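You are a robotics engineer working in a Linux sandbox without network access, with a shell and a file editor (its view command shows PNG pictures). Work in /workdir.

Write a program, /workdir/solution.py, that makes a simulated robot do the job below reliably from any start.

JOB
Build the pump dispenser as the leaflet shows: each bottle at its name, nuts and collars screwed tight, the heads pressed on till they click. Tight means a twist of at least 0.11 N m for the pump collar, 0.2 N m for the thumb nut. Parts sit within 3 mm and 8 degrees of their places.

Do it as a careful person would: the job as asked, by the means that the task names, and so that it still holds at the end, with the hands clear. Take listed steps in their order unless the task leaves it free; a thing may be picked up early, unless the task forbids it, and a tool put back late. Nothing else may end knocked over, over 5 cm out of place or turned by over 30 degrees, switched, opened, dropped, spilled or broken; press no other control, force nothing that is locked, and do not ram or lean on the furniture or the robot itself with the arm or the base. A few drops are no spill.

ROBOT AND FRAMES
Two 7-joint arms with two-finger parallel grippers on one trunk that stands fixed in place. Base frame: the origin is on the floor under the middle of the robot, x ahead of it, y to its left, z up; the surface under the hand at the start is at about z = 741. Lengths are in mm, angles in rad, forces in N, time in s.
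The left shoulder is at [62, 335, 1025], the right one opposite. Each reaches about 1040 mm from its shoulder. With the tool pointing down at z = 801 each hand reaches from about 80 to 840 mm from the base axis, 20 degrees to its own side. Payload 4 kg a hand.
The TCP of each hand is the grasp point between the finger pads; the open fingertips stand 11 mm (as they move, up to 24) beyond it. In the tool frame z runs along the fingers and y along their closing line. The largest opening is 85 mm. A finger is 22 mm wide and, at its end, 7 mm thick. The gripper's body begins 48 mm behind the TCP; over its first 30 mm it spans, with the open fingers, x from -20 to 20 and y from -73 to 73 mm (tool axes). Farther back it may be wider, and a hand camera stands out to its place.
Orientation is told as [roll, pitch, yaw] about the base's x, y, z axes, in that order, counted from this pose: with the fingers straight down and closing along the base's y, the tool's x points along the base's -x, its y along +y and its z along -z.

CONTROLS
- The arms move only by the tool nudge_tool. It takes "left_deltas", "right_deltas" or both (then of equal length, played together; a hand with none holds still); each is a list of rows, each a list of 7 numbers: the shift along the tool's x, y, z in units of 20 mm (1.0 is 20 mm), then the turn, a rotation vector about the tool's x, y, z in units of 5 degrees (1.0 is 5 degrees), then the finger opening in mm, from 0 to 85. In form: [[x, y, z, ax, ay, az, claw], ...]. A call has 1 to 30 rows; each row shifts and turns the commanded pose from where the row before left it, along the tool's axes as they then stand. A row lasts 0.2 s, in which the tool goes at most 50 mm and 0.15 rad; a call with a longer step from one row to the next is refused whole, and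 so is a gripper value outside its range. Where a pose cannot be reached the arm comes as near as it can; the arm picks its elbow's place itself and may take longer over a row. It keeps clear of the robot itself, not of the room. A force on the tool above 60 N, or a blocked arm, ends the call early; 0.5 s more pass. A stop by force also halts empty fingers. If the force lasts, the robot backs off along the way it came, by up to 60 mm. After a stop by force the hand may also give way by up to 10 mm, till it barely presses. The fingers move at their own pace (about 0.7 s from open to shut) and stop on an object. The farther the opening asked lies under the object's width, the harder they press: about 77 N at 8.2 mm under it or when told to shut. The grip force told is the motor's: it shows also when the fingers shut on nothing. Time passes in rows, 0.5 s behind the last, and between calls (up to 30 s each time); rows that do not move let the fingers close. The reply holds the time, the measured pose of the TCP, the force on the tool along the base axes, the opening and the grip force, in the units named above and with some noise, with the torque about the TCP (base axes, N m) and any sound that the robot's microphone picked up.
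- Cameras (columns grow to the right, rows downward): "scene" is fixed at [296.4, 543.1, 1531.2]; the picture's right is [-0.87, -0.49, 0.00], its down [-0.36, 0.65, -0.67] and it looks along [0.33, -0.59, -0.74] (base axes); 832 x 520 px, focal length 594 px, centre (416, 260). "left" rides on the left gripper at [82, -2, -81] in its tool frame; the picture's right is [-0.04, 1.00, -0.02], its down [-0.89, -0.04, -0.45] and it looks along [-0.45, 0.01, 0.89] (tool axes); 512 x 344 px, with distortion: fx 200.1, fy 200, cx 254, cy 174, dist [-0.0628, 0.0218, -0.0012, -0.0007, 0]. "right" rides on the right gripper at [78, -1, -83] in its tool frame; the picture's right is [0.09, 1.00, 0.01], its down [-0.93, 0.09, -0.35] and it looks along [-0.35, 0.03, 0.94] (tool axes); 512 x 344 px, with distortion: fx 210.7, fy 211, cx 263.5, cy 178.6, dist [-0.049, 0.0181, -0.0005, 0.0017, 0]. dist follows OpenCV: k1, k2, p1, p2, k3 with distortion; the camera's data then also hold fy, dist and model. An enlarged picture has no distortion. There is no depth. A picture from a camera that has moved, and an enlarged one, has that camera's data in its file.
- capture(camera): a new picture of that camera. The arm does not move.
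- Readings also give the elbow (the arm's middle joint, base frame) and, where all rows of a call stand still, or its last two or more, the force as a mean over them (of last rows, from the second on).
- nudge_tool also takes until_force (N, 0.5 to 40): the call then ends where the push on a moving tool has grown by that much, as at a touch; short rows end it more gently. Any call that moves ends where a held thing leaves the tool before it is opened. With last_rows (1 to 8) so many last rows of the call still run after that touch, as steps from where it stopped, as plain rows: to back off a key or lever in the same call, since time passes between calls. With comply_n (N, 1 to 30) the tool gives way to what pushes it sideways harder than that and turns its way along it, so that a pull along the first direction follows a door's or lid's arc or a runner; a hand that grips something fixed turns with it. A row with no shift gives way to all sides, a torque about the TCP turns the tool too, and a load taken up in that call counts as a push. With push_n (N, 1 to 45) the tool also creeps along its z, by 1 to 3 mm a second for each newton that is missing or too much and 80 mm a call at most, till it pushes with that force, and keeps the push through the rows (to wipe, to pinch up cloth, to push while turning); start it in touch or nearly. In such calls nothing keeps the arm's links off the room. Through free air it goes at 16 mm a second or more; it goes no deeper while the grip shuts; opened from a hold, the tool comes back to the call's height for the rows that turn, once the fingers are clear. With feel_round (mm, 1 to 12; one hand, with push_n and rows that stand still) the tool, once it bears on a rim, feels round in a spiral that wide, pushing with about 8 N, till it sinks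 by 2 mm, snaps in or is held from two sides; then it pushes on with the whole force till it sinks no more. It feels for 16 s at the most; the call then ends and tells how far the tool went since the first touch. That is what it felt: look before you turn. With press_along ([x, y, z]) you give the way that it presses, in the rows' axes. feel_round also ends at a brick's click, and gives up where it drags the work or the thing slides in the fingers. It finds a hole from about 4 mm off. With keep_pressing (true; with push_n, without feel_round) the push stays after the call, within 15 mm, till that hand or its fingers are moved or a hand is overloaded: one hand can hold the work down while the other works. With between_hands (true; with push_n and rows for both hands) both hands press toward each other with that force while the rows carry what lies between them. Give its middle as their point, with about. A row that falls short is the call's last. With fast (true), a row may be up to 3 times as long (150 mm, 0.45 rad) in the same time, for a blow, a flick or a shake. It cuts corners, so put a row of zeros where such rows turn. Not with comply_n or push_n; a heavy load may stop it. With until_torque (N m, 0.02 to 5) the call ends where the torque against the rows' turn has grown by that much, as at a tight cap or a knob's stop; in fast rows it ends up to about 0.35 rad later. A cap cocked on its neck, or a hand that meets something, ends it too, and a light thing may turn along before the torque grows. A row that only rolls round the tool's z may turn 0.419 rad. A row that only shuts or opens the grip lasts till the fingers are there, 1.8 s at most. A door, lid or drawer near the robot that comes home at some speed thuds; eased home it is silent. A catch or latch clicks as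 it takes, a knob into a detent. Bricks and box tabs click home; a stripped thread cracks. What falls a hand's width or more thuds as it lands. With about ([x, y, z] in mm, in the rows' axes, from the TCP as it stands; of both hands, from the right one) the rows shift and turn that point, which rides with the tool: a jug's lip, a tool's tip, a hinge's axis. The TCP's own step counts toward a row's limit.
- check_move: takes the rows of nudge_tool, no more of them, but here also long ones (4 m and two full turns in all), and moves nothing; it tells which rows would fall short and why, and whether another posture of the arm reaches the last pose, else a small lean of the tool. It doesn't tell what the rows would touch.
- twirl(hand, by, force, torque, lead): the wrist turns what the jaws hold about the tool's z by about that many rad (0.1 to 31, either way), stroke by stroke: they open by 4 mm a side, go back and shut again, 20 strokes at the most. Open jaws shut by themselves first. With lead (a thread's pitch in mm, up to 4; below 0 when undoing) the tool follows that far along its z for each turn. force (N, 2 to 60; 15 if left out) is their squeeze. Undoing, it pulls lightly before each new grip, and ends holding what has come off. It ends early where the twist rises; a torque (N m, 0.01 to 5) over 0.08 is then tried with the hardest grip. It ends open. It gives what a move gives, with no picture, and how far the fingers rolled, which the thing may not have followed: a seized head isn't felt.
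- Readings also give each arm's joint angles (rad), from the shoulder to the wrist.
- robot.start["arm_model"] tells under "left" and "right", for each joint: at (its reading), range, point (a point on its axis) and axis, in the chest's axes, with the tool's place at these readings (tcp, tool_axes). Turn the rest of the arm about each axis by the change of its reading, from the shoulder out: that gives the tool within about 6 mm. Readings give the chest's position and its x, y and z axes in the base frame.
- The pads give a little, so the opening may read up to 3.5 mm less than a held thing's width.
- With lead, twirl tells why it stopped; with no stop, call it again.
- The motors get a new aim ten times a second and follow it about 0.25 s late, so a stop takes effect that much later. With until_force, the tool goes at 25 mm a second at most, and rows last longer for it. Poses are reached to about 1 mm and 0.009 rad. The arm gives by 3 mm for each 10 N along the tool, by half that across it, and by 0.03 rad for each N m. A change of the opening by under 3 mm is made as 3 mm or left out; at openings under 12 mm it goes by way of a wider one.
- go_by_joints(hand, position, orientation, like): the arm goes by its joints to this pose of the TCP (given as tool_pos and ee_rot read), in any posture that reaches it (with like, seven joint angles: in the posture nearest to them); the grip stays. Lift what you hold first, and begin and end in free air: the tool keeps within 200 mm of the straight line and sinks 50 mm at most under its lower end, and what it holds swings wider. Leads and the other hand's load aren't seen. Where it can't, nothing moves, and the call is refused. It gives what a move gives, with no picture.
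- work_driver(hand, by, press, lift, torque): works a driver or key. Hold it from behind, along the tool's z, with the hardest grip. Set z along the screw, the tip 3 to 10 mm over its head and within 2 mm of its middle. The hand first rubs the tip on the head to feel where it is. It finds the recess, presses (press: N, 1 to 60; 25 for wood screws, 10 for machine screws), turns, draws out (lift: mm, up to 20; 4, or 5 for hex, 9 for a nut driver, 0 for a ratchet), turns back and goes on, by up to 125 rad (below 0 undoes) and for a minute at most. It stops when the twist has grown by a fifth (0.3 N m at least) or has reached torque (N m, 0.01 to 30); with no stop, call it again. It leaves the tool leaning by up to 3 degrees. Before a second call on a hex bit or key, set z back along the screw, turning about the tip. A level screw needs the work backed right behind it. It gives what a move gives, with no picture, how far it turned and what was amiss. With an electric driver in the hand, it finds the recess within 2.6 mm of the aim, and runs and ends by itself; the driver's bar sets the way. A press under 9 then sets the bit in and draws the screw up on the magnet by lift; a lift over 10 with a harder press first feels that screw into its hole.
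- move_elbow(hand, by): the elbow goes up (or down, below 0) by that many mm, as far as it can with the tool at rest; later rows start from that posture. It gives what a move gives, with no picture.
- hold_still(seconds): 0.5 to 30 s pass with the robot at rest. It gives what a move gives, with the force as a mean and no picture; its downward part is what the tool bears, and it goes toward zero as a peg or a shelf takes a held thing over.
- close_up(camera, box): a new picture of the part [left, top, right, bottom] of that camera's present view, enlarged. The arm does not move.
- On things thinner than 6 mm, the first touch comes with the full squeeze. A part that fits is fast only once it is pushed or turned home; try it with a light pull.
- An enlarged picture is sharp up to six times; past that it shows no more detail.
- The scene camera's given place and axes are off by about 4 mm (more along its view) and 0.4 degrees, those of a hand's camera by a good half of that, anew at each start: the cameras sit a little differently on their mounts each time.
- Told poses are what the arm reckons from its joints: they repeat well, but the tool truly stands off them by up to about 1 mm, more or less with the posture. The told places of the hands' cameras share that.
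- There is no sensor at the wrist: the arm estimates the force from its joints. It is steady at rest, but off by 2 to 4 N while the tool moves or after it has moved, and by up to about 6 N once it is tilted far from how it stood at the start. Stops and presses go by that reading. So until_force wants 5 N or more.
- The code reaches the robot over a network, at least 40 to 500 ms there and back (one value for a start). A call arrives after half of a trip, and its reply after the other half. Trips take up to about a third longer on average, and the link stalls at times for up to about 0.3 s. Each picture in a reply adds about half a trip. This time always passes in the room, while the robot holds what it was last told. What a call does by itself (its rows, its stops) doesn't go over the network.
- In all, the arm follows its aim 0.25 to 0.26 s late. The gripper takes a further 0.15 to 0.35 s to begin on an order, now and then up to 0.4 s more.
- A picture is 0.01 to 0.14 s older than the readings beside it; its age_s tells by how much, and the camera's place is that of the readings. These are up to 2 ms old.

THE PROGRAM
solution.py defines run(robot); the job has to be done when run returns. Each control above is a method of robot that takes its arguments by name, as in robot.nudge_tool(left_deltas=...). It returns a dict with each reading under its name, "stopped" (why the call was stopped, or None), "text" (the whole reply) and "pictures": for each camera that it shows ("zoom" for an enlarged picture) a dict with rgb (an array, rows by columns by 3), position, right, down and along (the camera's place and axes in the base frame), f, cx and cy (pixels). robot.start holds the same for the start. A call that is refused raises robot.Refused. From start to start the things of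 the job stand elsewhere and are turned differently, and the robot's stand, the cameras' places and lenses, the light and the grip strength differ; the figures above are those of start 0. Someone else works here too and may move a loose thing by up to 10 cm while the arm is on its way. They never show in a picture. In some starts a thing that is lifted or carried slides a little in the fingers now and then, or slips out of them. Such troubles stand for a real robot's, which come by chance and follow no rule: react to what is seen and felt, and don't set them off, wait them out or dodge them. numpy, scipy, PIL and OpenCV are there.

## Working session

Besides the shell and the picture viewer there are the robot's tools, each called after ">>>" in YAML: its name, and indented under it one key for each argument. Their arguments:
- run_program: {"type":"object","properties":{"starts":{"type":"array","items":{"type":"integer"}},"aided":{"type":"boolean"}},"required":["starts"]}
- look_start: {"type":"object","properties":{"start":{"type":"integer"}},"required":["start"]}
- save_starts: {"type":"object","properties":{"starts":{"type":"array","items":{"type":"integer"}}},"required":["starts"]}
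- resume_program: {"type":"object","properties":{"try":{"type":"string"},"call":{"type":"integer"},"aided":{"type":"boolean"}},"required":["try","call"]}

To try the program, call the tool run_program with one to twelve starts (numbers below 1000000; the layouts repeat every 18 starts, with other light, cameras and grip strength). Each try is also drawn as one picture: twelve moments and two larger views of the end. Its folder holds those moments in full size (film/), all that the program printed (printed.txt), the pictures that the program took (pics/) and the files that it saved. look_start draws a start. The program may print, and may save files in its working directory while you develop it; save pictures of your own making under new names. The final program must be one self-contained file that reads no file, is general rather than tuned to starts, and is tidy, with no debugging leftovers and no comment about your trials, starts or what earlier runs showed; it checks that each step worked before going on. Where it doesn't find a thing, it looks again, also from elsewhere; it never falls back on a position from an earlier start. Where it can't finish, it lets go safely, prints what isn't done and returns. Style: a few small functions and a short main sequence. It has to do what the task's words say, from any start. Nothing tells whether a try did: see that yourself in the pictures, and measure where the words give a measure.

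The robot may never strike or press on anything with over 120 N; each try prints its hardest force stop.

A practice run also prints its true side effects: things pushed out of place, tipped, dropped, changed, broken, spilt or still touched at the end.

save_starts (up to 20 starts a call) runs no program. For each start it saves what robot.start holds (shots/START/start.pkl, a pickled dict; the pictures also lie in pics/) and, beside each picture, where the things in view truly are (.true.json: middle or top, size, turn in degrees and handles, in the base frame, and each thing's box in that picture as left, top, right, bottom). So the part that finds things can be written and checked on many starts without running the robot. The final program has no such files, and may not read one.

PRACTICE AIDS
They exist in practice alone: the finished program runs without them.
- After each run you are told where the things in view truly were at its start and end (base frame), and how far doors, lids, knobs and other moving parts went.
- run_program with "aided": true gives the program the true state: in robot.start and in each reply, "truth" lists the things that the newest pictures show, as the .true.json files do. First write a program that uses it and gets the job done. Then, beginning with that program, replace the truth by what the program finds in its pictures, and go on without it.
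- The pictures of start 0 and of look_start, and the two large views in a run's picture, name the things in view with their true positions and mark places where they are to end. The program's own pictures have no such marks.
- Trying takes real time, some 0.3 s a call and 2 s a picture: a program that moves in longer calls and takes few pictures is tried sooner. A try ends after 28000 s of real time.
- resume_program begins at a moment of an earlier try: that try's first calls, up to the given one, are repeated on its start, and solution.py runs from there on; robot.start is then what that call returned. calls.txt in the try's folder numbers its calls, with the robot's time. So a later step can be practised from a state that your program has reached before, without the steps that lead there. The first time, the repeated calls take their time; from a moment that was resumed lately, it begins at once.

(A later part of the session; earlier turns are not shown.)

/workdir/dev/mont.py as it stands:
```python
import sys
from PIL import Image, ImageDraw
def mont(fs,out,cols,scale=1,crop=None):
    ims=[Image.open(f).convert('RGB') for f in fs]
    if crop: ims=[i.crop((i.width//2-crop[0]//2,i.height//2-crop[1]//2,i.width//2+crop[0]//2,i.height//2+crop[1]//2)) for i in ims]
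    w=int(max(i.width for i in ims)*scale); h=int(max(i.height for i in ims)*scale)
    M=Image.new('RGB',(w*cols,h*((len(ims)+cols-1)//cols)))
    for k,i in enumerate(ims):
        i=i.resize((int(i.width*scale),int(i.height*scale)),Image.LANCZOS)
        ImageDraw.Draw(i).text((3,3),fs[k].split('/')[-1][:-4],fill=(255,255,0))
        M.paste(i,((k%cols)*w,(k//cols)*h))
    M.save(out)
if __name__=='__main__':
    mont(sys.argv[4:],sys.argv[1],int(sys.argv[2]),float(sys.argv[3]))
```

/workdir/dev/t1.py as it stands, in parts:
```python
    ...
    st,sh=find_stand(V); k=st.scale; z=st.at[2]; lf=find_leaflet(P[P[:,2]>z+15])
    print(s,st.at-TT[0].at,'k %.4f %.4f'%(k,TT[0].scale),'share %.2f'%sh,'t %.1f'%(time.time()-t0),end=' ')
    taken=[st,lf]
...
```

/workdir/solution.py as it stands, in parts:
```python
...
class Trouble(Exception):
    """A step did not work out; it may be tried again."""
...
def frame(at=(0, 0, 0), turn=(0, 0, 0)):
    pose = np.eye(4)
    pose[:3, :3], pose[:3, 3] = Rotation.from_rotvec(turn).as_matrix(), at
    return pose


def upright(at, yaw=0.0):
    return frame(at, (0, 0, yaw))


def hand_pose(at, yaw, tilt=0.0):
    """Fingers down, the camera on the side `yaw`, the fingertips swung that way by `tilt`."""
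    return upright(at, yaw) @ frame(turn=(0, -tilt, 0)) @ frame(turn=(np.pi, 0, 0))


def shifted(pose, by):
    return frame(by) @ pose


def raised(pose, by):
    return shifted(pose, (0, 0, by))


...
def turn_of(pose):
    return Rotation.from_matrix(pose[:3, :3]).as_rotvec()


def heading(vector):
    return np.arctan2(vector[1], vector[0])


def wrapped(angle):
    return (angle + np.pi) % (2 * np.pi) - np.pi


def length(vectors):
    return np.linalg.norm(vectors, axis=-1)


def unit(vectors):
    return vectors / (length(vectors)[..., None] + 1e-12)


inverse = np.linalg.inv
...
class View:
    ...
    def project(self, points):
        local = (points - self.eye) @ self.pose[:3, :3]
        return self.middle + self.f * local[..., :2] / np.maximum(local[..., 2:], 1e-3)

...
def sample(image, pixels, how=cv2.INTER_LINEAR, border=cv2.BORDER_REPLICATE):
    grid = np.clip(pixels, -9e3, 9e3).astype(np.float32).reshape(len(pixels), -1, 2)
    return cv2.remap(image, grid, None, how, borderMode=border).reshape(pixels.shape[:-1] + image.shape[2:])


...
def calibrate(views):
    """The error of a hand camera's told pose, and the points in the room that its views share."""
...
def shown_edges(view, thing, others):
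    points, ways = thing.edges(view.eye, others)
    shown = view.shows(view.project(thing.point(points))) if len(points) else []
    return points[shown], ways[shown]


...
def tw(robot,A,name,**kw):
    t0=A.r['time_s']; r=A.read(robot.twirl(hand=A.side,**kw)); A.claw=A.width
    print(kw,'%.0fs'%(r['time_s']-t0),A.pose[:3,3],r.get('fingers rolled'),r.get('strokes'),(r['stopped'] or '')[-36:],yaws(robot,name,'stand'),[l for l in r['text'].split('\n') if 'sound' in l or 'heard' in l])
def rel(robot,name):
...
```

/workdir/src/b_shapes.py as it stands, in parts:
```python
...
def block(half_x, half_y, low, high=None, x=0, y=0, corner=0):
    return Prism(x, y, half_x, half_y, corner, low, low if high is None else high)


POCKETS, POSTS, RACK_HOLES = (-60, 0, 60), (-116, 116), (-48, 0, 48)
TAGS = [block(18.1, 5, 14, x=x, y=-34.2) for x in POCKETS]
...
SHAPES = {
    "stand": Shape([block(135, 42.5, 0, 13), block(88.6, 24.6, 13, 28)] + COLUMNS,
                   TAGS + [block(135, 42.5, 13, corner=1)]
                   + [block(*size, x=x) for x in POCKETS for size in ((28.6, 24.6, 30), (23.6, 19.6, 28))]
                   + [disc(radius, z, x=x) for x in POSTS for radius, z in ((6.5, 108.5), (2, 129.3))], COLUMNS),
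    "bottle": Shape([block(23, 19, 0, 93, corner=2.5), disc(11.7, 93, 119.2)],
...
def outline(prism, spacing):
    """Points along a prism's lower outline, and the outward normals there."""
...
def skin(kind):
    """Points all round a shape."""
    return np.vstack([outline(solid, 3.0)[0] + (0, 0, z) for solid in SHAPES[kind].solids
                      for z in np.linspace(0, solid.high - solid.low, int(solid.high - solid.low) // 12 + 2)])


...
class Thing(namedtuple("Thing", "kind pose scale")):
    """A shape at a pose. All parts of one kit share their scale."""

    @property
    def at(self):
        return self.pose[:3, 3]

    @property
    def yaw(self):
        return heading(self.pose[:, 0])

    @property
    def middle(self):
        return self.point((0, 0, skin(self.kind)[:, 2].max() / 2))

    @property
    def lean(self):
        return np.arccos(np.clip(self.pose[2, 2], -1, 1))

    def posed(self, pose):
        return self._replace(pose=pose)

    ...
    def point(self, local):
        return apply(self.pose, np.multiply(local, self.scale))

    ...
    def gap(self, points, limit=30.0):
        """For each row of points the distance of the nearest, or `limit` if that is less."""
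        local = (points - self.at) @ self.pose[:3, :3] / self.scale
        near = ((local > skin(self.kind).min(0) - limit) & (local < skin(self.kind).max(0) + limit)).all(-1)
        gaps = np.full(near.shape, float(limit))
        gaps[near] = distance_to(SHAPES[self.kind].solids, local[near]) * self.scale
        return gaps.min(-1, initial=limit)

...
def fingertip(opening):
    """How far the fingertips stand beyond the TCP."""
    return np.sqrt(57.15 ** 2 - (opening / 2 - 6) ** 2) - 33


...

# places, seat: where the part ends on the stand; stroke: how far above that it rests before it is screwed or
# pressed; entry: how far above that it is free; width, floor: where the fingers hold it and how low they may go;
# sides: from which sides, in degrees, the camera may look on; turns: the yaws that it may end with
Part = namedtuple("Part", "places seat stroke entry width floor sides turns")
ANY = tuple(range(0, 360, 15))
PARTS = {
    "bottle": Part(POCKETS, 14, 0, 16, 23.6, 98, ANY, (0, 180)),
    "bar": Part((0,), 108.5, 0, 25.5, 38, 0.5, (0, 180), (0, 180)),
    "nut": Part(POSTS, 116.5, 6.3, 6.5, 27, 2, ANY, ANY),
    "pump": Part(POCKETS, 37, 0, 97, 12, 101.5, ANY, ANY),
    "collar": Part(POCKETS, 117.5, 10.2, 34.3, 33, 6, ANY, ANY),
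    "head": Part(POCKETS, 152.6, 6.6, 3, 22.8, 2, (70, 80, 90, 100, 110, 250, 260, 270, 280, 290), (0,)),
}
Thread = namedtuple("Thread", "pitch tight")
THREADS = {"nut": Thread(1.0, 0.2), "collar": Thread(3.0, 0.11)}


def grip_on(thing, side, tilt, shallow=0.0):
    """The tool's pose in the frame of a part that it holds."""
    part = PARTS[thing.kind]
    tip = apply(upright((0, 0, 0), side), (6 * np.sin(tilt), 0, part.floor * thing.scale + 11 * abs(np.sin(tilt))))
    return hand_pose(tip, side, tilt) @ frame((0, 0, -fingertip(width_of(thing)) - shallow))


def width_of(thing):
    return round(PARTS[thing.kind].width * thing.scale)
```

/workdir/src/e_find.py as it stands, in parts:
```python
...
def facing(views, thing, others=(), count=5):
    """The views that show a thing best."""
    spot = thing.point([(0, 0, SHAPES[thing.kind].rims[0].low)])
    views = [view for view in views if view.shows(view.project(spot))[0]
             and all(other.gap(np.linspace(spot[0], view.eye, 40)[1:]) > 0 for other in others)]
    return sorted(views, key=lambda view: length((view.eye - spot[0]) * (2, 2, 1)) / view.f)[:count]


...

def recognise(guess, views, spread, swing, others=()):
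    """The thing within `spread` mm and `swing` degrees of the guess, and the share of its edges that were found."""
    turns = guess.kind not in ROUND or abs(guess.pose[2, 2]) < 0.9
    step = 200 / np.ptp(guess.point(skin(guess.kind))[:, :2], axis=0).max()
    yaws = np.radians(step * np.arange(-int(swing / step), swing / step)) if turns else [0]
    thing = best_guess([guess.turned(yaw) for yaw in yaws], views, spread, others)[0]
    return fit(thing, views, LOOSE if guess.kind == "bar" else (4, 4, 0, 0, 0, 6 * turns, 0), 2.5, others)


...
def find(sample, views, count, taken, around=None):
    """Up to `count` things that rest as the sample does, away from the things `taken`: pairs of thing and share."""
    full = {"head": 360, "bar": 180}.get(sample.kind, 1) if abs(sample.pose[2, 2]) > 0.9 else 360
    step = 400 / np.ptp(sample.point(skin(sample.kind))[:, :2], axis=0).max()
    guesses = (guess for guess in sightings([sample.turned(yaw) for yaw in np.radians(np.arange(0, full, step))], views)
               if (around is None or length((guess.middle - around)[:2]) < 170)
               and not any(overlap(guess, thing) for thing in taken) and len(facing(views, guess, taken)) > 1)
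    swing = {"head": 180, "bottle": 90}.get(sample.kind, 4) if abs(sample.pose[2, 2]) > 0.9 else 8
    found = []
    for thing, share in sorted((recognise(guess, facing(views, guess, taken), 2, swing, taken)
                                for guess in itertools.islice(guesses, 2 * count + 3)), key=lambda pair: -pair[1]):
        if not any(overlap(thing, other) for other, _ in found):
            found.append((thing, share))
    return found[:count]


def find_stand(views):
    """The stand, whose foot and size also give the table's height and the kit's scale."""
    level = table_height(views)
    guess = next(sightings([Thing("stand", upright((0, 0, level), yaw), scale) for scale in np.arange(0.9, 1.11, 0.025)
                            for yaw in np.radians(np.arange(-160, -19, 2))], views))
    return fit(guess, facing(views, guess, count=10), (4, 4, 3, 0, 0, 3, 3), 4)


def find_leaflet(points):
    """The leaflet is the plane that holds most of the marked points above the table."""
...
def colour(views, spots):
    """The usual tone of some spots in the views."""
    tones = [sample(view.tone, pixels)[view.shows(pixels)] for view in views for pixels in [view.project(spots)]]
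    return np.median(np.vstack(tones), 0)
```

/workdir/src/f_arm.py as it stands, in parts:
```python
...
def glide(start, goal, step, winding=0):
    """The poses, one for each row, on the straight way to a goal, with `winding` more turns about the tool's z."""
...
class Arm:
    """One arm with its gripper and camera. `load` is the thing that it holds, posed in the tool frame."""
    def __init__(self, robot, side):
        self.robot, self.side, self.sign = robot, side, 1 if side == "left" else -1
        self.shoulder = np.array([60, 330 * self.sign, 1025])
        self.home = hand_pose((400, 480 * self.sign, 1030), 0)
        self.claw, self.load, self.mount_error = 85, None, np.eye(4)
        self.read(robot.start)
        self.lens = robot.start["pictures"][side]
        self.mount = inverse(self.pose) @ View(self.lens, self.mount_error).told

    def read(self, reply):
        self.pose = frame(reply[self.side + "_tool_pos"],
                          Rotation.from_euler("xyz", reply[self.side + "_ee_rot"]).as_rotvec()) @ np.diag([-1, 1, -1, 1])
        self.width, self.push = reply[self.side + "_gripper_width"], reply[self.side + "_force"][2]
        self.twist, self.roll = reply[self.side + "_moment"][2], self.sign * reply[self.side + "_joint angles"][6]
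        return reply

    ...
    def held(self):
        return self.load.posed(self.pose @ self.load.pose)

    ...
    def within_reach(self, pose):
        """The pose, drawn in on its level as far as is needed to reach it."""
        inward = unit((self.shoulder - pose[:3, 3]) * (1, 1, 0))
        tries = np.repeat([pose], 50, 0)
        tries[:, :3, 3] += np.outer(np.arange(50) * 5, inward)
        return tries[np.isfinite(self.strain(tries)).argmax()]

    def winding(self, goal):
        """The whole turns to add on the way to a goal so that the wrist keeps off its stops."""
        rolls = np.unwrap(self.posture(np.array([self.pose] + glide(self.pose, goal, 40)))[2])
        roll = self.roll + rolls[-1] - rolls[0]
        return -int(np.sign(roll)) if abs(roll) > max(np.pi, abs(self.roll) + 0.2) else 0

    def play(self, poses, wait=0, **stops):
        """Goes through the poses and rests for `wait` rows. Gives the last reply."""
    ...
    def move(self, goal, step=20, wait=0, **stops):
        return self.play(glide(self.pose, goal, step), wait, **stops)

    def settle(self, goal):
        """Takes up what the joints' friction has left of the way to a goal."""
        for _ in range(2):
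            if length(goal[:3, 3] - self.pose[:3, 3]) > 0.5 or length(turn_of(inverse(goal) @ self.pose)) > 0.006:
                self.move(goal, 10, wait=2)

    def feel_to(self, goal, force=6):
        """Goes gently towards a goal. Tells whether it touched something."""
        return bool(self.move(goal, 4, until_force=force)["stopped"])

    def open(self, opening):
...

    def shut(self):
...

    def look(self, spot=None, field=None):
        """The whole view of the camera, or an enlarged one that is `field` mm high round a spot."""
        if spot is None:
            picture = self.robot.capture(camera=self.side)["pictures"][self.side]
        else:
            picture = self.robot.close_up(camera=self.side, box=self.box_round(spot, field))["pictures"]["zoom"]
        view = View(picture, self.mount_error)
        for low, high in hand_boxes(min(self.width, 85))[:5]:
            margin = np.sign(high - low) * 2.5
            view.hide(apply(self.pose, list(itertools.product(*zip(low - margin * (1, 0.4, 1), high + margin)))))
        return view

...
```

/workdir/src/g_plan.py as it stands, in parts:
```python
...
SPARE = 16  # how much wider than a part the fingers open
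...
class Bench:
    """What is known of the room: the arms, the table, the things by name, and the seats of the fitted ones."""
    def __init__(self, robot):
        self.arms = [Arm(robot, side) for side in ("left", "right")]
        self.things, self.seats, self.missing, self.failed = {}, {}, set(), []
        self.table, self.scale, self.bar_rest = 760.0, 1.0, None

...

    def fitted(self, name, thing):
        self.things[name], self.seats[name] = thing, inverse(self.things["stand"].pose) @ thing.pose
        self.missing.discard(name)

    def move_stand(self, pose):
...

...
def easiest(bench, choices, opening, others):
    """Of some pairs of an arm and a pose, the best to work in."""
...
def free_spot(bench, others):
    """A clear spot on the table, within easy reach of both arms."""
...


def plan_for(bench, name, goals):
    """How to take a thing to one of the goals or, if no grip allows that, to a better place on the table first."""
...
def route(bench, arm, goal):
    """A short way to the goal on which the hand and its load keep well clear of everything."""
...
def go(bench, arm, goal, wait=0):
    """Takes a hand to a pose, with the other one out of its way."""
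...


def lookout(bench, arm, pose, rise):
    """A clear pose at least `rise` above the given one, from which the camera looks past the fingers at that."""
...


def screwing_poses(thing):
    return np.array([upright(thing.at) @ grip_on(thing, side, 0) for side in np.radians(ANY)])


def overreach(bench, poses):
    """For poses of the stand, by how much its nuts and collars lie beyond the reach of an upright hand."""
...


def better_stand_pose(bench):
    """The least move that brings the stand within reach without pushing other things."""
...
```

```bash
cd /workdir && python3 - <<'EOF'
import re
def sub(f,a,b):
    s=open(f).read(); assert s.count(a)==1,(f,a,s.count(a)); open(f,'w').write(s.replace(a,b))
sub('src/e_find.py','def recognise(guess, views, spread, swing, others=()):','def recognise(guess, views, spread, swing, others=(), level=False):')
sub('src/e_find.py','LOOSE if guess.kind == "bar" else (4','LOOSE if guess.kind == "bar" and not level else (4')
sub('src/e_find.py','    spot = thing.point([(0, 0, SHAPES[thing.kind].rims[0].low)])\n','    spot = thing.face[None]\n')
sub('src/b_shapes.py','''    @property
    def lean(self):''','''    @property
    def face(self):
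        return self.point((0, 0, SHAPES[self.kind].rims[0].low))

    @property
    def span(self):
        return np.ptp(self.point(skin(self.kind))[:, :2], axis=0).max()

    @property
    def lean(self):''')
sub('src/e_find.py','200 / np.ptp(guess.point(skin(guess.kind))[:, :2], axis=0).max()','200 / guess.span')
sub('src/e_find.py','400 / np.ptp(sample.point(skin(sample.kind))[:, :2], axis=0).max()','400 / sample.span')
sub('src/f_arm.py','''    def settle(self, goal):''','''    def nudge(self, down=0.0, turn=0.0):
        """Shifts and turns the arm's aim, also where the tool cannot follow."""
        return self.move(raised(self.pose, -down) @ frame(turn=(0, 0, turn)), 4, wait=1)

    def settle(self, goal):''')
sub('src/f_arm.py','''    def look(self, spot''','''    def twirl(self, **how):
        reply = self.read(self.robot.twirl(hand=self.side, **how))
        self.claw = min(self.width, 85)
        return reply

    def look(self, spot''')
sub('src/f_arm.py','glide(self.pose, goal, step), wait, **stops)','glide(self.pose, goal, step, self.winding(goal)), wait, **stops)')
sub('src/g_plan.py','grip_on(thing, side, 0) for','grip_on(thing, side, 0, 2) for')
sub('src/g_plan.py','''    def fitted(self''','''    def goals(self, kind, place):
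        return [self.seat(kind, place, PARTS[kind].stroke) @ upright((0, 0, 0), yaw)
                for yaw in np.radians(PARTS[kind].turns)]

    def fitted(self''')
EOF
cat > src/h_look.py <<'EOF'
# ---------------------------------------------------------------- keeping track of things

# for the left hand: place, yaw and tilt
STATIONS = [((470, 260, 1020), 2.3, -0.1), ((560, 120, 1010), 1.3, 0), ((640, 60, 1020), 0.45, 0.55),
            ((730, 110, 1020), 0.2, 0.6), ((720, 250, 1020), 0.1, 0.6), ((660, 400, 1010), -0.1, 0.5),
            ((480, 330, 1000), 0, 0.4), ((490, 130, 990), 0.2, 0.4), ((620, 240, 1000), -1.7, 0)]
SURE = 0.41  # the share of a thing's edges that has to be found
IN_HAND = (3, 0.5, 3, 0.3, 5, 0.3, 0)


def survey(bench, arm):
    arm.claw, views = 85, []
    for (x, y, z), yaw, tilt in STATIONS:
        go(bench, arm, hand_pose((x, y * arm.sign, z), -yaw * arm.sign, tilt), wait=5)
        views.append(arm.look())
    return views


def find_missing(bench, views):
    for kind in ("bar", "pump", "bottle", "collar", "nut", "head"):
        names = sorted(name for name in bench.missing if bench.things[name].kind == kind)
        if names:
            foot = bench.table + {"bar": 11, "pump": 12}.get(kind, 0) * bench.scale
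            taken = [thing for thing in bench.others() if (kind, thing.kind) != ("pump", "rack")]
            found = [thing for thing, share in
                     find(Thing(kind, upright((0, 0, foot)), bench.scale), views, len(names), taken) if share > SURE]
            for name, thing in zip(names, sorted(found, key=lambda thing: -thing.at[1])):
                bench.things[name] = thing
                bench.missing.remove(name)
            if kind == "bottle" and len(found) == len(names) > 1:
                name_bottles(bench, views, names)


def name_bottles(bench, views, names):
    """Numbers the bottles after the tags on the stand that have their colours."""
    tags = [colour(views, bench.things["stand"].point(outline(tag._replace(half_x=16.5, half_y=3.5), 2.0)[0]))
            for name in names for tag in [TAGS[int(name[-1]) - 1]]]
    bottles = [bench.things[name] for name in names]
    tones = [colour(facing(views, bottle), bottle.point(outline(block(18, 15, 93), 2.0)[0])) for bottle in bottles]
    order = min(itertools.permutations(range(len(names))),
                key=lambda order: length(unit(np.array(tags)) - unit(np.array(tones))[list(order)]).sum())
    bench.things.update({name: bottles[number] for name, number in zip(names, order)})


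def take_stock(bench):
    """Looks over the table with both hands, calibrates their cameras, and finds everything."""
    views, marks = [], np.empty((0, 3))
    for arm in bench.arms:
        own = survey(bench, arm)
        arm.mount_error, shared = calibrate(own)
        for view in own:
            view.pose = view.told @ arm.mount_error
        views, marks = views + own, np.vstack([marks, shared])
    stand, share = find_stand(views)
    if share < SURE:
        raise Trouble("the stand is not to be seen")
    bench.table, bench.scale = stand.at[2], stand.scale
    parts = {name: stand._replace(kind=kind) for name, kind, _ in STEPS}
    bench.things = {"stand": stand, "leaflet": find_leaflet(marks[marks[:, 2] > bench.table + 15]), **parts}
    bench.missing = set(parts)
    find_missing(bench, views)
    if bench.missing:
        raise Trouble("not to be seen: " + ", ".join(sorted(bench.missing)))
    first, middle, last = (bench.things[f"pump {number}"].at for number in (1, 2, 3))
    bench.things["rack"] = Thing("rack", upright((*middle[:2], bench.table), heading(last - first)), bench.scale)
    bench.bar_rest = bench.things["bar 1"].at


def search(bench):
    """Looks over the table again, with the empty hands, for what is not where it was."""
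    views = []
    for arm in sorted(bench.arms, key=lambda arm: -arm.sign * bench.things[min(bench.missing)].at[1]):
        if not arm.load:
            views += survey(bench, arm)
            find_missing(bench, views)
            if not bench.missing:
                return
    raise Trouble("not to be seen: " + ", ".join(sorted(bench.missing)))


def inspect(bench, arm, name):
    """Takes a close look at a thing and notes where it is. A fitted part tells where the whole stand is."""
    thing, fitted = bench.things[name], name == "stand" or name in bench.seats
    others = bench.others(name, "rack") + ([arm.held] if arm.load else [])
    seen, share = recognise(thing, [arm.look(thing.face, thing.span + 35)], 8, 8, others, level=fitted)
    if share < SURE:
        bench.missing.add(name)
        raise Trouble(f"the {name} is not where it was")
    if fitted:
        bench.move_stand(seen.pose @ inverse(thing.pose) @ bench.things["stand"].pose)
    else:
        bench.things[name] = seen
    return seen


def seen_in_hand(arm):
    """The pose of the load in the tool frame, as the camera shows it."""
    seen, share = fit(arm.held, [arm.look(arm.held.face, arm.held.span + 45)], IN_HAND, 4, axes=arm.pose)
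    return inverse(arm.pose) @ seen.pose


EOF
cat > src/i_steps.py <<'EOF'
# ---------------------------------------------------------------- handling

def reach_for(bench, arm, name, grip, opening):
    """Looks at a thing from close by, then lowers the open fingers round it."""
    arm.claw = opening
    go(bench, arm, lookout(bench, arm, bench.things[name].pose @ grip, 45), wait=4)
    pose = inspect(bench, arm, name).pose @ grip
    arm.move(raised(pose, 30), 12)
    arm.feel_to(pose, 10)
    if arm.pose[2, 3] > pose[2, 3] + 3:
        bench.failed.append(pose)
        raise Trouble(f"the fingers met something on their way to the {name}")
    arm.settle(pose)


def pick_up(bench, name, plan):
    arm = plan.arm
    reach_for(bench, arm, name, plan.grip, width_of(bench.things[name]) + SPARE)
    thing = bench.things[name]
    load = thing.posed(inverse(arm.pose) @ thing.pose)
    arm.shut()
    arm.load = load
    bench.missing.add(name)
    arm.play([], wait=2)
    arm.sighted = seen_in_hand(arm)
    arm.move(raised(arm.pose, PARTS[thing.kind].entry * thing.scale + 15), 10)


def let_go(arm):
    arm.open(width_of(arm.load) + SPARE)
    arm.move(arm.within_reach(raised(arm.pose, 35)), 10)


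def set_down(bench, name, plan):
    arm = plan.arm
    pose = plan.goal @ inverse(arm.load.pose)
    go(bench, arm, raised(pose, 20))
    arm.feel_to(raised(pose, -3))
    bench.things[name] = arm.load.posed(plan.goal)
    bench.missing.remove(name)
    let_go(arm)


def fetch(bench, name, goals):
    """Picks a thing up so that it can be taken to one of the goals. Gives the arm that holds it."""
    for _ in range(4):
        plan, direct = plan_for(bench, name, goals)
        pick_up(bench, name, plan)
        if direct:
            return plan
        set_down(bench, name, plan)
    raise Trouble(f"the {name} cannot be turned the right way")


def draw_stand_near(bench):
    """Slides the stand, by a wall between its pockets, to where an upright hand reaches all its threads."""
    if bench.missing:
        search(bench)
    if overreach(bench, [bench.things["stand"].pose])[0] < 0:
        return
    stand, goal = bench.things["stand"], better_stand_pose(bench)
    swept = [stand.posed(pose) for pose in glide(stand.pose, goal, 10)]
    for name, kind, _ in STEPS:
        thing = bench.things[name]
        if kind not in ("bar", "pump") and min(step.gap(thing.point(skin(kind))) for step in swept) < 10:
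            spot = free_spot(bench, bench.others(name) + swept)
            set_down(bench, name, fetch(bench, name, [upright(spot, yaw) for yaw in np.radians(ANY[::2])]))
    grips = [hand_pose(np.multiply((x, 0, 22), stand.scale), way * np.pi / 2, way * tilt) @ frame((0, 0, -fingertip(13)))
             for x in (-30, 30) for way in (1, -1) for tilt in (0.45, 0.55)]
    arm, pose = easiest(bench, [(arm, stand.pose @ grip) for arm in bench.arms for grip in grips], 28,
                        bench.others("stand"))
    grip = inverse(stand.pose) @ pose
    reach_for(bench, arm, "stand", grip, 28)
    arm.shut()
    arm.move(goal @ grip, 5, wait=2)
    bench.move_stand(goal)
    arm.open(28)
    arm.move(raised(arm.pose, 30), 10)
    go(bench, arm, lookout(bench, arm, goal @ grip, 100), wait=4)
    if overreach(bench, [inspect(bench, arm, "stand").pose])[0] > 0:
        raise Trouble("the stand is still too far away")


def insert(bench, arm, name, place):
    """Lowers the held part into its place, aiming by the camera, until it rests there."""
    kind, part = arm.load.kind, PARTS[arm.load.kind]
    pose = easiest(bench, [(arm, goal @ inverse(arm.load.pose)) for goal in bench.goals(kind, place)],
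                   width_of(arm.load) + SPARE, bench.others())[1]
    seat, entry = inverse(bench.things["stand"].pose) @ pose @ arm.load.pose, part.entry * bench.scale
    bases = ["bar 1" if "bar 1" in bench.seats else "stand"] + [base + name[-2:] for base in part.base]
    for miss in ((0, 0), (0, 0), (1.5, 0), (-1.5, 0), (0, 1.5), (0, -1.5)):
        aside = bench.things["stand"].pose[:3, 1] * (-65 if kind == "bar" else 0)
        go(bench, arm, lookout(bench, arm, shifted(raised(pose, entry), aside), 12), wait=4)
        before, arm.sighted = arm.sighted, seen_in_hand(arm)
        arm.load = arm.load.posed(arm.sighted @ inverse(before) @ arm.load.pose)
        for base in bases:
            inspect(bench, arm, base)
        pose = bench.things["stand"].pose @ shifted(seat, (*miss, 0)) @ inverse(arm.load.pose)
        arm.move(raised(pose, entry + 7), 10, wait=2)
        arm.settle(raised(pose, entry + 7))
        arm.feel_to(raised(pose, -5), 7)
        if arm.pose[2, 3] < pose[2, 3] + 3.5:
            return bench.things["stand"].pose @ seat
        arm.move(raised(pose, entry + 12), 10)
    raise Trouble(f"the {name} does not go into its place")


def press_till_click(arm):
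    travel, clicked = 0, False
    while not clicked and arm.push < 48 and travel < 60:
        clicked = "snap" in arm.nudge(down=4)["text"]
        travel += 4
    arm.nudge(down=-max(travel - 6, 0))
    return clicked


def tighten(arm, thread):
    """Turns on in small steps, bearing down to steady the stand. Tells whether the twist rose well past tight."""
    arm.play([], wait=3)
    idle, opening, tight = arm.twist, arm.claw, False
    arm.shut()
    arm.nudge(down=7)
    for _ in range(30):
        arm.nudge(turn=np.radians(2))
        tight = arm.twist - idle > thread.tight + 0.25
        if tight:
            break
    arm.nudge(down=-7)
    arm.open(opening)
    return tight


def screw_down(bench, name, place):
    thing = bench.things[name]
    thread, opening = THREADS[thing.kind], width_of(thing) + SPARE
    arm, pose = easiest(bench, list(itertools.product(bench.arms, screwing_poses(thing))), opening, bench.others(name))
    grip = inverse(thing.pose) @ pose
    reach_for(bench, arm, name, grip, opening)
    seat = bench.seat(thing.kind, place)
    pose, lead = arm.pose, thread.pitch * thing.scale
    left, torque = (thing.at[2] - seat[2, 3]) / lead * 2 * np.pi + 8, 0.08
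    for _ in range(10):
        reply = arm.twirl(by=float(np.clip(left, 1, 31)), force=15, torque=torque, lead=lead)
        left -= abs(reply["fingers rolled"])
        if reply["stopped"]:
            arm.move(shifted(pose, arm.pose[:3, 3] - pose[:3, 3]))
            if tighten(arm, thread):
                break
            torque += 0.06
    else:
        raise Trouble(f"the {name} does not get tight")
    bench.fitted(name, thing.posed(seat))
    arm.move(raised(arm.pose, 25), 10)
    go(bench, arm, lookout(bench, arm, arm.pose, 25), wait=4)
    inspect(bench, arm, "bar 1")
    inspect(bench, arm, name)


def fit_part(bench, name, kind, place):
    if name not in bench.seats:
        arm = next((arm for arm in bench.arms if arm.load), None)
        if not arm:
            if bench.missing:
                search(bench)
            arm = fetch(bench, name, bench.goals(kind, place)).arm
        pose = insert(bench, arm, name, place)
        if kind == "head":
            if not press_till_click(arm):
                raise Trouble(f"the {name} did not click")
            pose = bench.seat(kind, place)
        bench.fitted(name, arm.load.posed(pose))
        let_go(arm)
        if kind not in THREADS:
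            go(bench, arm, lookout(bench, arm, arm.pose, 10), wait=4)
            inspect(bench, arm, name)
    if kind in THREADS:
        screw_down(bench, name, place)


def withdraw(bench):
    """Lifts the hands clear of the work. One that has lost its load opens first."""
    for arm in bench.arms:
        if not arm.grips and arm.claw == 0:
            arm.open(min(arm.width + SPARE, 85))
        if arm.pose[2, 3] < bench.table + 220:
            arm.move(arm.within_reach(raised(arm.pose, 40 + (PARTS[arm.load.kind].entry if arm.load else 0))), 10)


def persist(bench, step, *details):
    """Does a step, starting it anew after each trouble. Tells whether it got done."""
    for attempt in range(7):
        try:
            if attempt:
                withdraw(bench)
            step(bench, *details)
            return True
        except (Trouble, bench.robot.Refused) as trouble:
            print(f"Trouble: {trouble}")
    return False


def park(bench):
    for arm in bench.arms:
        arm.play(route(bench, arm, arm.home))


def run(robot):
    bench = Bench(robot)
    to_do = list(STEPS)
    if persist(bench, take_stock) and persist(bench, draw_stand_near):
        while to_do and persist(bench, fit_part, *to_do[0]):
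            to_do.pop(0)
    persist(bench, park)
    print("Not done: " + ", ".join(name for name, _, _ in to_do) if to_do else "The dispenser is built.")
EOF
python3 - <<'EOF'
def sub(f,a,b):
    s=open(f).read(); assert s.count(a)==1,(f,a,s.count(a)); open(f,'w').write(s.replace(a,b))
f='/workdir/src/b_shapes.py'
s=open(f).read(); i=s.index('# places, seat:'); j=s.index('Thread = namedtuple')
s=s[:i]+'''# places, seat: where the part ends on the stand; stroke: how far above that it rests before it is screwed or
# pressed; entry: how far above that it is free; width, floor: where the fingers hold it and how low they may go;
# sides: from which sides, in degrees, the camera may look on; turns: the yaws that it may end with;
# base: the part that it goes onto
Part = namedtuple("Part", "places seat stroke entry width floor sides turns base")
ANY = tuple(range(0, 360, 15))
PARTS = {
    "bottle": Part(POCKETS, 14, 0, 16, 23.6, 98, ANY, (0, 180), ()),
    "bar": Part((0,), 108.5, 0, 25.5, 38, 0.5, (0, 180), (0, 180), ()),
    "nut": Part(POSTS, 116.5, 6.3, 6.5, 27, 2, ANY, ANY, ()),
    "pump": Part(POCKETS, 37, 0, 97, 12, 101.5, ANY, ANY, ("bottle",)),
    "collar": Part(POCKETS, 117.5, 10.2, 34.3, 33, 6, ANY, ANY, ("pump",)),
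    "head": Part(POCKETS, 152.6, 6.6, 3, 22.8, 2, (70, 80, 90, 100, 110, 250, 260, 270, 280, 290), (0,), ("collar",)),
}
STEPS = [(f"{kind} {number}", kind, place) for kind, part in PARTS.items() for number, place in enumerate(part.places, 1)]
'''+s[j:]
open(f,'w').write(s)
sub('/workdir/src/g_plan.py','''        self.arms = [Arm(robot, side) for side in ("left", "right")]''','''        self.robot, self.arms = robot, [Arm(robot, side) for side in ("left", "right")]''')
EOF
cat > /workdir/dev/hooks.py <<'EOF'


# ================= dev hooks =================
import pickle, time, os, traceback, sys
np.set_printoptions(precision=1, suppress=True, linewidth=200)
_D = dict(n=0, t=0.0, log=None, pic=0, truth=[], dir='.', bench=None, draw=True)
def LOG(*a):
    print('%4d %6.1f' % (_D['n'], _D['t']), *a, file=_D['log'], flush=True)
_print = print
def print(*a, **k):
    _print(*a, **k)
    if 'file' not in k and _D['log'] and _D['log'] is not sys.stdout: LOG('PRINT', *a)
class EndOfTape(BaseException): pass
def read_tape(path):
    out = []
    with open(path, 'rb') as f:
        while True:
            try: out.append(pickle.load(f))
            except Exception: return out
class Proxy:
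    def __init__(s, robot, tape=None, upto=0):
        s._r, s._tape, s._upto = robot, tape, upto
        s.Refused = robot.Refused if robot else type('Refused', (Exception,), {})
        s.start = tape[0][2] if tape else robot.start
        s._f = open('tape.pkl', 'wb') if robot else None
        s._save('start', {}, s.start)
    def _save(s, name, kw, r):
        if s._f: pickle.dump((name, kw, r if isinstance(r, str) else dict(r)), s._f); s._f.flush()
    def __getattr__(s, name):
        def call(**kw):
            _D['n'] += 1
            if s._tape and _D['n'] <= s._upto:
                if _D['n'] >= len(s._tape): raise EndOfTape('end')
                nm, _, r = s._tape[_D['n']]
                if nm != name: raise EndOfTape('diverged at %d: %s vs %s' % (_D['n'], nm, name))
            elif s._r is None: raise EndOfTape('upto')
            else:
                try: r = getattr(s._r, name)(**kw)
                except s.Refused as e: r = str(e)
            s._save(name, kw, r)
            if isinstance(r, str): LOG('REFUSED', name, r); raise s.Refused(r)
            _D['t'] = r.get('time_s', _D['t'])
            if r.get('truth') and r.get('pictures'): _D['truth'] = r['truth']
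            extra = [l[:110] for l in r['text'].split('\n') if 'heard' in l or 'reach' in l or 'short' in l]
            if name == 'twirl': LOG('   twirl', kw['torque'], 'rolled', r.get('fingers rolled'), 'z', r[kw['hand'] + '_tool_pos'][2], (r['stopped'] or '')[-50:], extra or '')
            elif extra or (r.get('stopped') and 'until_force' not in kw): LOG('   !', name, r.get('stopped'), extra)
            return r
        return call
def _desc(x):
    if isinstance(x, Thing): return '%s@%s y%.1f l%.1f' % (x.kind, x.at, np.degrees(x.yaw), np.degrees(x.lean))
    if isinstance(x, Plan): return '%s side%d tilt%d' % (x.arm.side, np.degrees(heading(x.grip[:, 0])), round(np.degrees(np.arcsin(x.grip[2, 0]))))
    if isinstance(x, Arm): return x.side
    if isinstance(x, (str, int, float, bool, np.bool_)): return str(x)
    return ''
def _trace(name, result=False):
    f = globals()[name]
    def g(*a, **k):
        if a and isinstance(a[0], Bench): _D['bench'] = a[0]
        LOG(name.upper(), *filter(None, map(_desc, a)))
        r = f(*a, **k)
        if result: LOG('  ->', _desc(r))
        return r
    globals()[name] = g
def _overlay(view, things, others, label):
    if not _D['draw']: return
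    im = (255 * (view.rgb / 255.) ** .75).astype('u1')[:, :, ::-1].copy()
    im[(view.open == 0) & (np.indices(view.open.shape).sum(0) % 6 == 0)] = (255, 0, 255)
    for t, col in zip(things, ((0, 0, 255), (0, 255, 0))):
        p, w = shown_edges(view, t, others)
        for u in view.project(t.point(p)): cv2.circle(im, tuple(int(v) for v in np.round(u)), 1, col, -1)
    cv2.putText(im, '%d %s' % (_D['n'], label), (4, 16), 0, .55, (255, 255, 0), 2)
    os.makedirs(_D['dir'] + '/dbg', exist_ok=True)
    cv2.imwrite(_D['dir'] + '/dbg/%04d_%s.jpg' % (_D['n'], label.split()[0] + '_' + things[0].kind), im)
_fit = fit
def fit(thing, views, freedom, reach=3.0, others=(), axes=None):
    r = _fit(thing, views, freedom, reach, others, axes)
    if axes is not None and len(views) == 1:
        d = inverse(axes) @ r[0].pose @ inverse(thing.pose) @ axes
        LOG('   hand', thing.kind, 'shift', d[:3, 3], 'turn', np.degrees(turn_of(d)), 'share %.2f' % r[1])
        _overlay(views[0], [thing, r[0]], others, 'hand %.2f' % r[1])
    return r
_recognise = recognise
def recognise(guess, views, spread, swing, others=(), **k):
    r = _recognise(guess, views, spread, swing, others, **k)
    if len(views) == 1:
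        LOG('   see', _desc(r[0]), 'moved', r[0].at - guess.at, '%.1f' % np.degrees(wrapped(r[0].yaw - guess.yaw)), 'share %.2f' % r[1])
        _overlay(views[0], [guess, r[0]], others, 'see %.2f' % r[1])
    return r
_find = find
def find(sample, *a, **k):
    r = _find(sample, *a, **k); LOG('   find', *['%s %.2f |' % (_desc(t), s) for t, s in r]); return r
_feel = Arm.feel_to
def _feel_to(s, goal, *a, **k):
    r = _feel(s, goal, *a, **k); LOG('   feel', r, 'off', s.pose[:3, 3] - goal[:3, 3], 'push', s.push); return r
Arm.feel_to = _feel_to
_shut = Arm.shut
def _shut2(s): _shut(s); LOG('   shut', s.width, 'at', s.pose[:3, 3], 'roll %.1f' % s.roll)
Arm.shut = _shut2
_nudge = Arm.nudge
def _nudge2(s, down=0., turn=0.):
    r = _nudge(s, down, turn); _D.setdefault('nud', []).append('%.2f' % s.twist if turn else '[%+d z%.1f F%.0f M%.2f]' % (down, s.pose[2, 3], s.push, s.twist))
    if down < 0: LOG('   nudges', *_D.pop('nud'))
    return r
Arm.nudge = _nudge2
for _n in 'take_stock search pick_up set_down draw_stand_near insert screw_down fit_part withdraw park'.split():
    if _n in globals(): _trace(_n)
for _n in 'tighten press_till_click'.split():
    if _n in globals(): _trace(_n, True)
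_run = run
def run(robot):
    _D['log'] = open('log.txt', 'w'); t0 = time.time()
    tape = read_tape('/workdir/runs/%s/tape.pkl' % RESUME[0]) if RESUME else None
    try: _run(Proxy(robot, tape, RESUME[1] if RESUME else 0))
    except BaseException: LOG(traceback.format_exc()); _print(traceback.format_exc()[-600:])
    LOG('END real %.0f' % (time.time() - t0))
def replay(folder, upto=10 ** 9, log=None, draw=False):
    _D.update(log=log or open(os.devnull, 'w'), dir='/tmp', n=0, draw=draw)
    try: _run(Proxy(None, read_tape('/workdir/runs/%s/tape.pkl' % folder), upto))
    except EndOfTape as e: _print('tape:', e)
    return _D['bench']
RESUME = None
EOF
cat > /workdir/dev/build.sh <<'EOF'
#!/bin/bash
# build.sh final | dev [extra python line]
cd /workdir; cat src/*.py > solution.py
if [ "$1" != final ]; then cat dev/hooks.py >> solution.py; shift; for l in "$@"; do if [ -f "$l" ]; then cat "$l"; else echo "$l"; fi >> solution.py; done; fi
python3 -c "import ast;ast.parse(open('solution.py').read())" && wc -l solution.py
EOF
chmod +x /workdir/dev/build.sh; cd /workdir; dev/build.sh dev "STEPS_ALL=STEPS" "def screw_down(*a): raise EndOfTape('stop')"
```

```text
1372 solution.py
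```

>>> run_program:
  starts: [3,0]
  aided: true

```text
start 3: the program ran to its end; ended at 105 s after 40 calls; force stops 0; side effects: none; picture: runs/025_start3/film.png
truly, at the start (base frame, mm): dispenser stand middle [720.0, -83.0, 804.0], turned -100.0 degrees; shampoo refill bottle middle [648.0, 239.0, 799.0], turned -68.0 degrees; dip tube pump middle [765.0, -317.0, 815.0], turned 87.0 degrees; conditioner refill bottle middle [741.0, 176.0, 799.0], turned 75.0 degrees; dip tube pump middle [766.0, -368.0, 815.0], turned 14.0 degrees; body wash refill bottle middle [816.0, 129.0, 799.0], turned 91.0 degrees; dip tube pump middle [767.0, -419.0, 815.0], turned -177.0 degrees; locking bar middle [532.0, 168.0, 751.0], turned -90.0 degrees; pump collar middle [680.0, 124.0, 747.0], turned -61.0 degrees; pump head middle [519.0, -368.0, 744.0], turned -100.0 degrees; pump collar middle [680.0, -276.0, 747.0], turned -107.0 degrees; pump head middle [519.0, -314.0, 744.0], turned -73.0 degrees; pump collar middle [675.0, -407.0, 747.0], turned -95.0 degrees; pump head middle [642.0, 37.0, 744.0], turned 88.0 degrees; thumb nut middle [486.0, -114.0, 743.0], turned -84.0 degrees; thumb nut middle [581.0, -202.0, 743.0], turned -87.0 degrees
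truly, at the end (base frame, mm): dispenser stand middle [720.0, -83.0, 804.0], turned -100.0 degrees; shampoo refill bottle middle [648.0, 239.0, 799.0], turned -68.0 degrees; dip tube pump middle [765.0, -317.0, 815.0], turned 87.0 degrees; conditioner refill bottle middle [741.0, 176.0, 799.0], turned 75.0 degrees; dip tube pump middle [766.0, -368.0, 815.0], turned 14.0 degrees; body wash refill bottle middle [816.0, 129.0, 799.0], turned 91.0 degrees; dip tube pump middle [767.0, -419.0, 815.0], turned -177.0 degrees; locking bar middle [532.0, 168.0, 751.0], turned -90.0 degrees; pump collar middle [680.0, 124.0, 747.0], turned -61.0 degrees; pump head middle [519.0, -368.0, 744.0], turned -100.0 degrees; pump collar middle [680.0, -276.0, 747.0], turned -107.0 degrees; pump head middle [519.0, -314.0, 744.0], turned -73.0 degrees; pump collar middle [675.0, -407.0, 747.0], turned -95.0 degrees; pump head middle [642.0, 37.0, 744.0], turned 88.0 degrees; thumb nut middle [486.0, -114.0, 743.0], turned -84.0 degrees; thumb nut middle [581.0, -202.0, 743.0], turned -87.0 degrees
 blur))
  File "solution.py", line 488, in edge_field
    x, y = (cv2.Sobel(tone, cv2.CV_32F, *order, scale=1 / 8) for order in ((1, 0), (0, 1)))
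    ^^^^
  File "solution.py", line 488, in <genexpr>
    x, y = (cv2.Sobel(tone, cv2.CV_32F, *order, scale=1 / 8) for order in ((1, 0), (0, 1)))
            ~~~~~~~~~^^^^^^^^^^^^^^^^^^^^^^^^^^^^^^^^^^^^^^^
cv2.error: OpenCV(4.12.0) /io/opencv/modules/imgproc/src/filter.simd.hpp:3096: error: (-213:The function/feature is not implemented) Unsupported combination of buffer format (=22), and destination format (=21) in function 'getLinearColumnFilter'

start 0: the program ran to its end; ended at 170 s after 81 calls; force stops 0; side effects: none; picture: runs/025_start0/film.png
truly, at the start (base frame, mm): dispenser stand middle [711.0, -32.0, 808.0], turned -106.0 degrees; shampoo refill bottle middle [660.0, 350.0, 803.0], turned -121.0 degrees; dip tube pump middle [787.0, -313.0, 818.0], turned -95.0 degrees; conditioner refill bottle middle [782.0, 160.0, 803.0], turned -114.0 degrees; dip tube pump middle [769.0, -359.0, 818.0], turned -54.0 degrees; body wash refill bottle middle [714.0, 253.0, 803.0], turned -79.0 degrees; dip tube pump middle [751.0, -405.0, 818.0], turned 135.0 degrees; locking bar middle [566.0, 177.0, 756.0], turned 87.0 degrees; pump collar middle [713.0, 161.0, 752.0], turned -94.0 degrees; pump head middle [665.0, -248.0, 749.0], turned -147.0 degrees; pump collar middle [494.0, -212.0, 752.0], turned -114.0 degrees; pump head middle [586.0, -272.0, 749.0], turned -64.0 degrees; pump collar middle [666.0, -389.0, 752.0], turned -101.0 degrees; pump head middle [633.0, 207.0, 749.0], turned 74.0 degrees; thumb nut middle [769.0, -239.0, 748.0], turned -106.0 degrees; thumb nut middle [515.0, -122.0, 748.0], turned -97.0 degrees
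truly, at the end (base frame, mm): dispenser stand middle [680.0, -24.0, 808.0], turned -98.0 degrees; shampoo refill bottle middle [688.0, 37.0, 818.0], turned -97.0 degrees; dip tube pump middle [787.0, -313.0, 818.0], turned -95.0 degrees; conditioner refill bottle middle [782.0, 160.0, 803.0], turned -114.0 degrees; dip tube pump middle [769.0, -359.0, 818.0], turned -54.0 degrees; body wash refill bottle middle [714.0, 253.0, 803.0], turned -79.0 degrees; dip tube pump middle [751.0, -405.0, 818.0], turned 135.0 degrees; locking bar middle [566.0, 177.0, 756.0], turned 87.0 degrees; pump collar middle [713.0, 161.0, 752.0], turned -94.0 degrees; pump head middle [665.0, -248.0, 749.0], turned -147.0 degrees; pump collar middle [494.0, -212.0, 752.0], turned -114.0 degrees; pump head middle [586.0, -272.0, 749.0], turned -64.0 degrees; pump collar middle [666.0, -389.0, 752.0], turned -101.0 degrees; pump head middle [633.0, 207.0, 749.0], turned 74.0 degrees; thumb nut middle [769.0, -239.0, 748.0], turned -106.0 degrees; thumb nut middle [515.0, -122.0, 748.0], turned -97.0 degrees
Trouble: the stand is still too far away
 blur))
  File "solution.py", line 488, in edge_field
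    x, y = (cv2.Sobel(tone, cv2.CV_32F, *order, scale=1 / 8) for order in ((1, 0), (0, 1)))
    ^^^^
  File "solution.py", line 488, in <genexpr>
    x, y = (cv2.Sobel(tone, cv2.CV_32F, *order, scale=1 / 8) for order in ((1, 0), (0, 1)))
            ~~~~~~~~~^^^^^^^^^^^^^^^^^^^^^^^^^^^^^^^^^^^^^^^
cv2.error: OpenCV(4.12.0) /io/opencv/modules/imgproc/src/filter.simd.hpp:3096: error: (-213:The function/feature is not implemented) Unsupported combination of buffer format (=22), and destination format (=21) in function 'getLinearColumnFilter'
```

```bash
cd /workdir; grep -v '^  File\|^    \|^$' runs/025_start0/log.txt | cut -c1-230; tail -1 runs/025_start3/log.txt; ls runs/025_start0/dbg; python3 dev/mont.py /tmp/a.png 3 1 runs/025_start0/dbg/*
```

```text
   0    0.0 TAKE_STOCK
  38   69.4    find bar@[566.2 177.3 752.1] y87.5 l0.3 0.95 |
  38   69.4    find pump@[ 750.3 -405.1  753.1] y0.0 l0.0 0.68 | pump@[ 768.4 -359.   753.1] y0.0 l0.0 0.66 | pump@[ 786.7 -312.7  753.1] y0.0 l0.0 0.64 |
  38   69.4    find bottle@[782.8 160.3 740.7] y65.6 l0.0 0.86 | bottle@[714.  253.7 740.7] y-78.9 l0.0 0.75 | bottle@[660.8 350.8 740.7] y59.0 l0.0 0.74 |
  38   69.4    find collar@[713.8 161.6 740.7] y0.0 l0.0 0.91 | collar@[ 493.  -212.   740.7] y0.0 l0.0 0.78 | collar@[ 664.9 -388.9  740.7] y0.0 l0.0 0.63 |
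  38   69.4    find nut@[ 514.2 -121.9  740.7] y0.0 l0.0 0.78 | nut@[ 768.4 -238.6  740.7] y0.0 l0.0 0.75 |
  38   69.4    find head@[621.6 211.1 740.7] y71.6 l0.0 0.57 | head@[ 597.3 -265.8  740.7] y-64.8 l0.0 0.55 | head@[ 670.5 -258.2  740.7] y-147.6 l0.0 0.53 |
  38   69.4 DRAW_STAND_NEAR
  41  108.0    see stand@[711.4 -32.1 740.7] y-106.1 l0.0 moved [ 0.3  0.1 -0. ] 0.0 share 0.95
  43  112.5    feel False off [ 0.1 -0.4  0.1] push 0.1
  44  113.8    shut 13.3 at [692.9 -59.6 785.4] roll -0.3
  49  120.6    see stand@[682.3 -24.5 740.7] y-98.5 l0.0 moved [ 7.1 -0.3  0. ] -4.4 share 0.88
  49  120.6 PRINT Trouble: the stand is still too far away
  49  120.6 WITHDRAW
  50  122.8 DRAW_STAND_NEAR
  52  125.2    see stand@[682.2 -24.3 740.7] y-98.5 l0.0 moved [-0.1  0.2  0. ] -0.0 share 0.97
  54  130.3    feel False off [-0.2  0.  -0. ] push -0.6
  57  134.7    shut 13.3 at [667.  -54.2 784.6] roll -0.5
  62  141.2    see stand@[680.  -24.1 740.7] y-97.5 l0.0 moved [5.7 0.4 0. ] -2.1 share 0.87
  62  141.2 FIT_PART bottle 1 bottle -60
  62  141.2 PICK_UP bottle 1 left side-75 tilt10
  64  145.9    see bottle@[660.5 350.6 740.7] y58.9 l0.0 moved [-0.3 -0.1  0. ] -0.1 share 0.95
  66  149.5    feel False off [-0.4  0.4  0.2] push -1.2
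  69  153.1    shut 23.2 at [657.8 351.  866.8] roll 0.5
  71  154.1    hand bottle shift [ 0.4  0.2 -0.1] turn [ 0.  -0.9  0.1] share 0.82
  72  155.5 INSERT left bottle 1 -60
  74  160.4    hand bottle shift [-0.4  0.1 -0.1] turn [ 0.2  0.2 -0. ] share 0.84
  75  160.4    see stand@[679.8 -24.6 740.7] y-97.6 l0.0 moved [-0.2 -0.5  0. ] -0.0 share 0.84
  77  165.3    feel True off [ 0.8 -0.   5.2] push 1.8
  81  169.6 Traceback (most recent call last):
cv2.error: OpenCV(4.12.0) /io/opencv/modules/imgproc/src/filter.simd.hpp:3096: error: (-213:The function/feature is not implemented) Unsupported combination of buffer format (=22), and destination format (=21) in function 'getLine
  81  169.6 END real 158
  40  104.7 END real 108
0041_see_stand.jpg
0049_see_stand.jpg
0052_see_stand.jpg
0062_see_stand.jpg
0064_see_bottle.jpg
0071_hand_bottle.jpg
0074_hand_bottle.jpg
0075_see_stand.jpg
```

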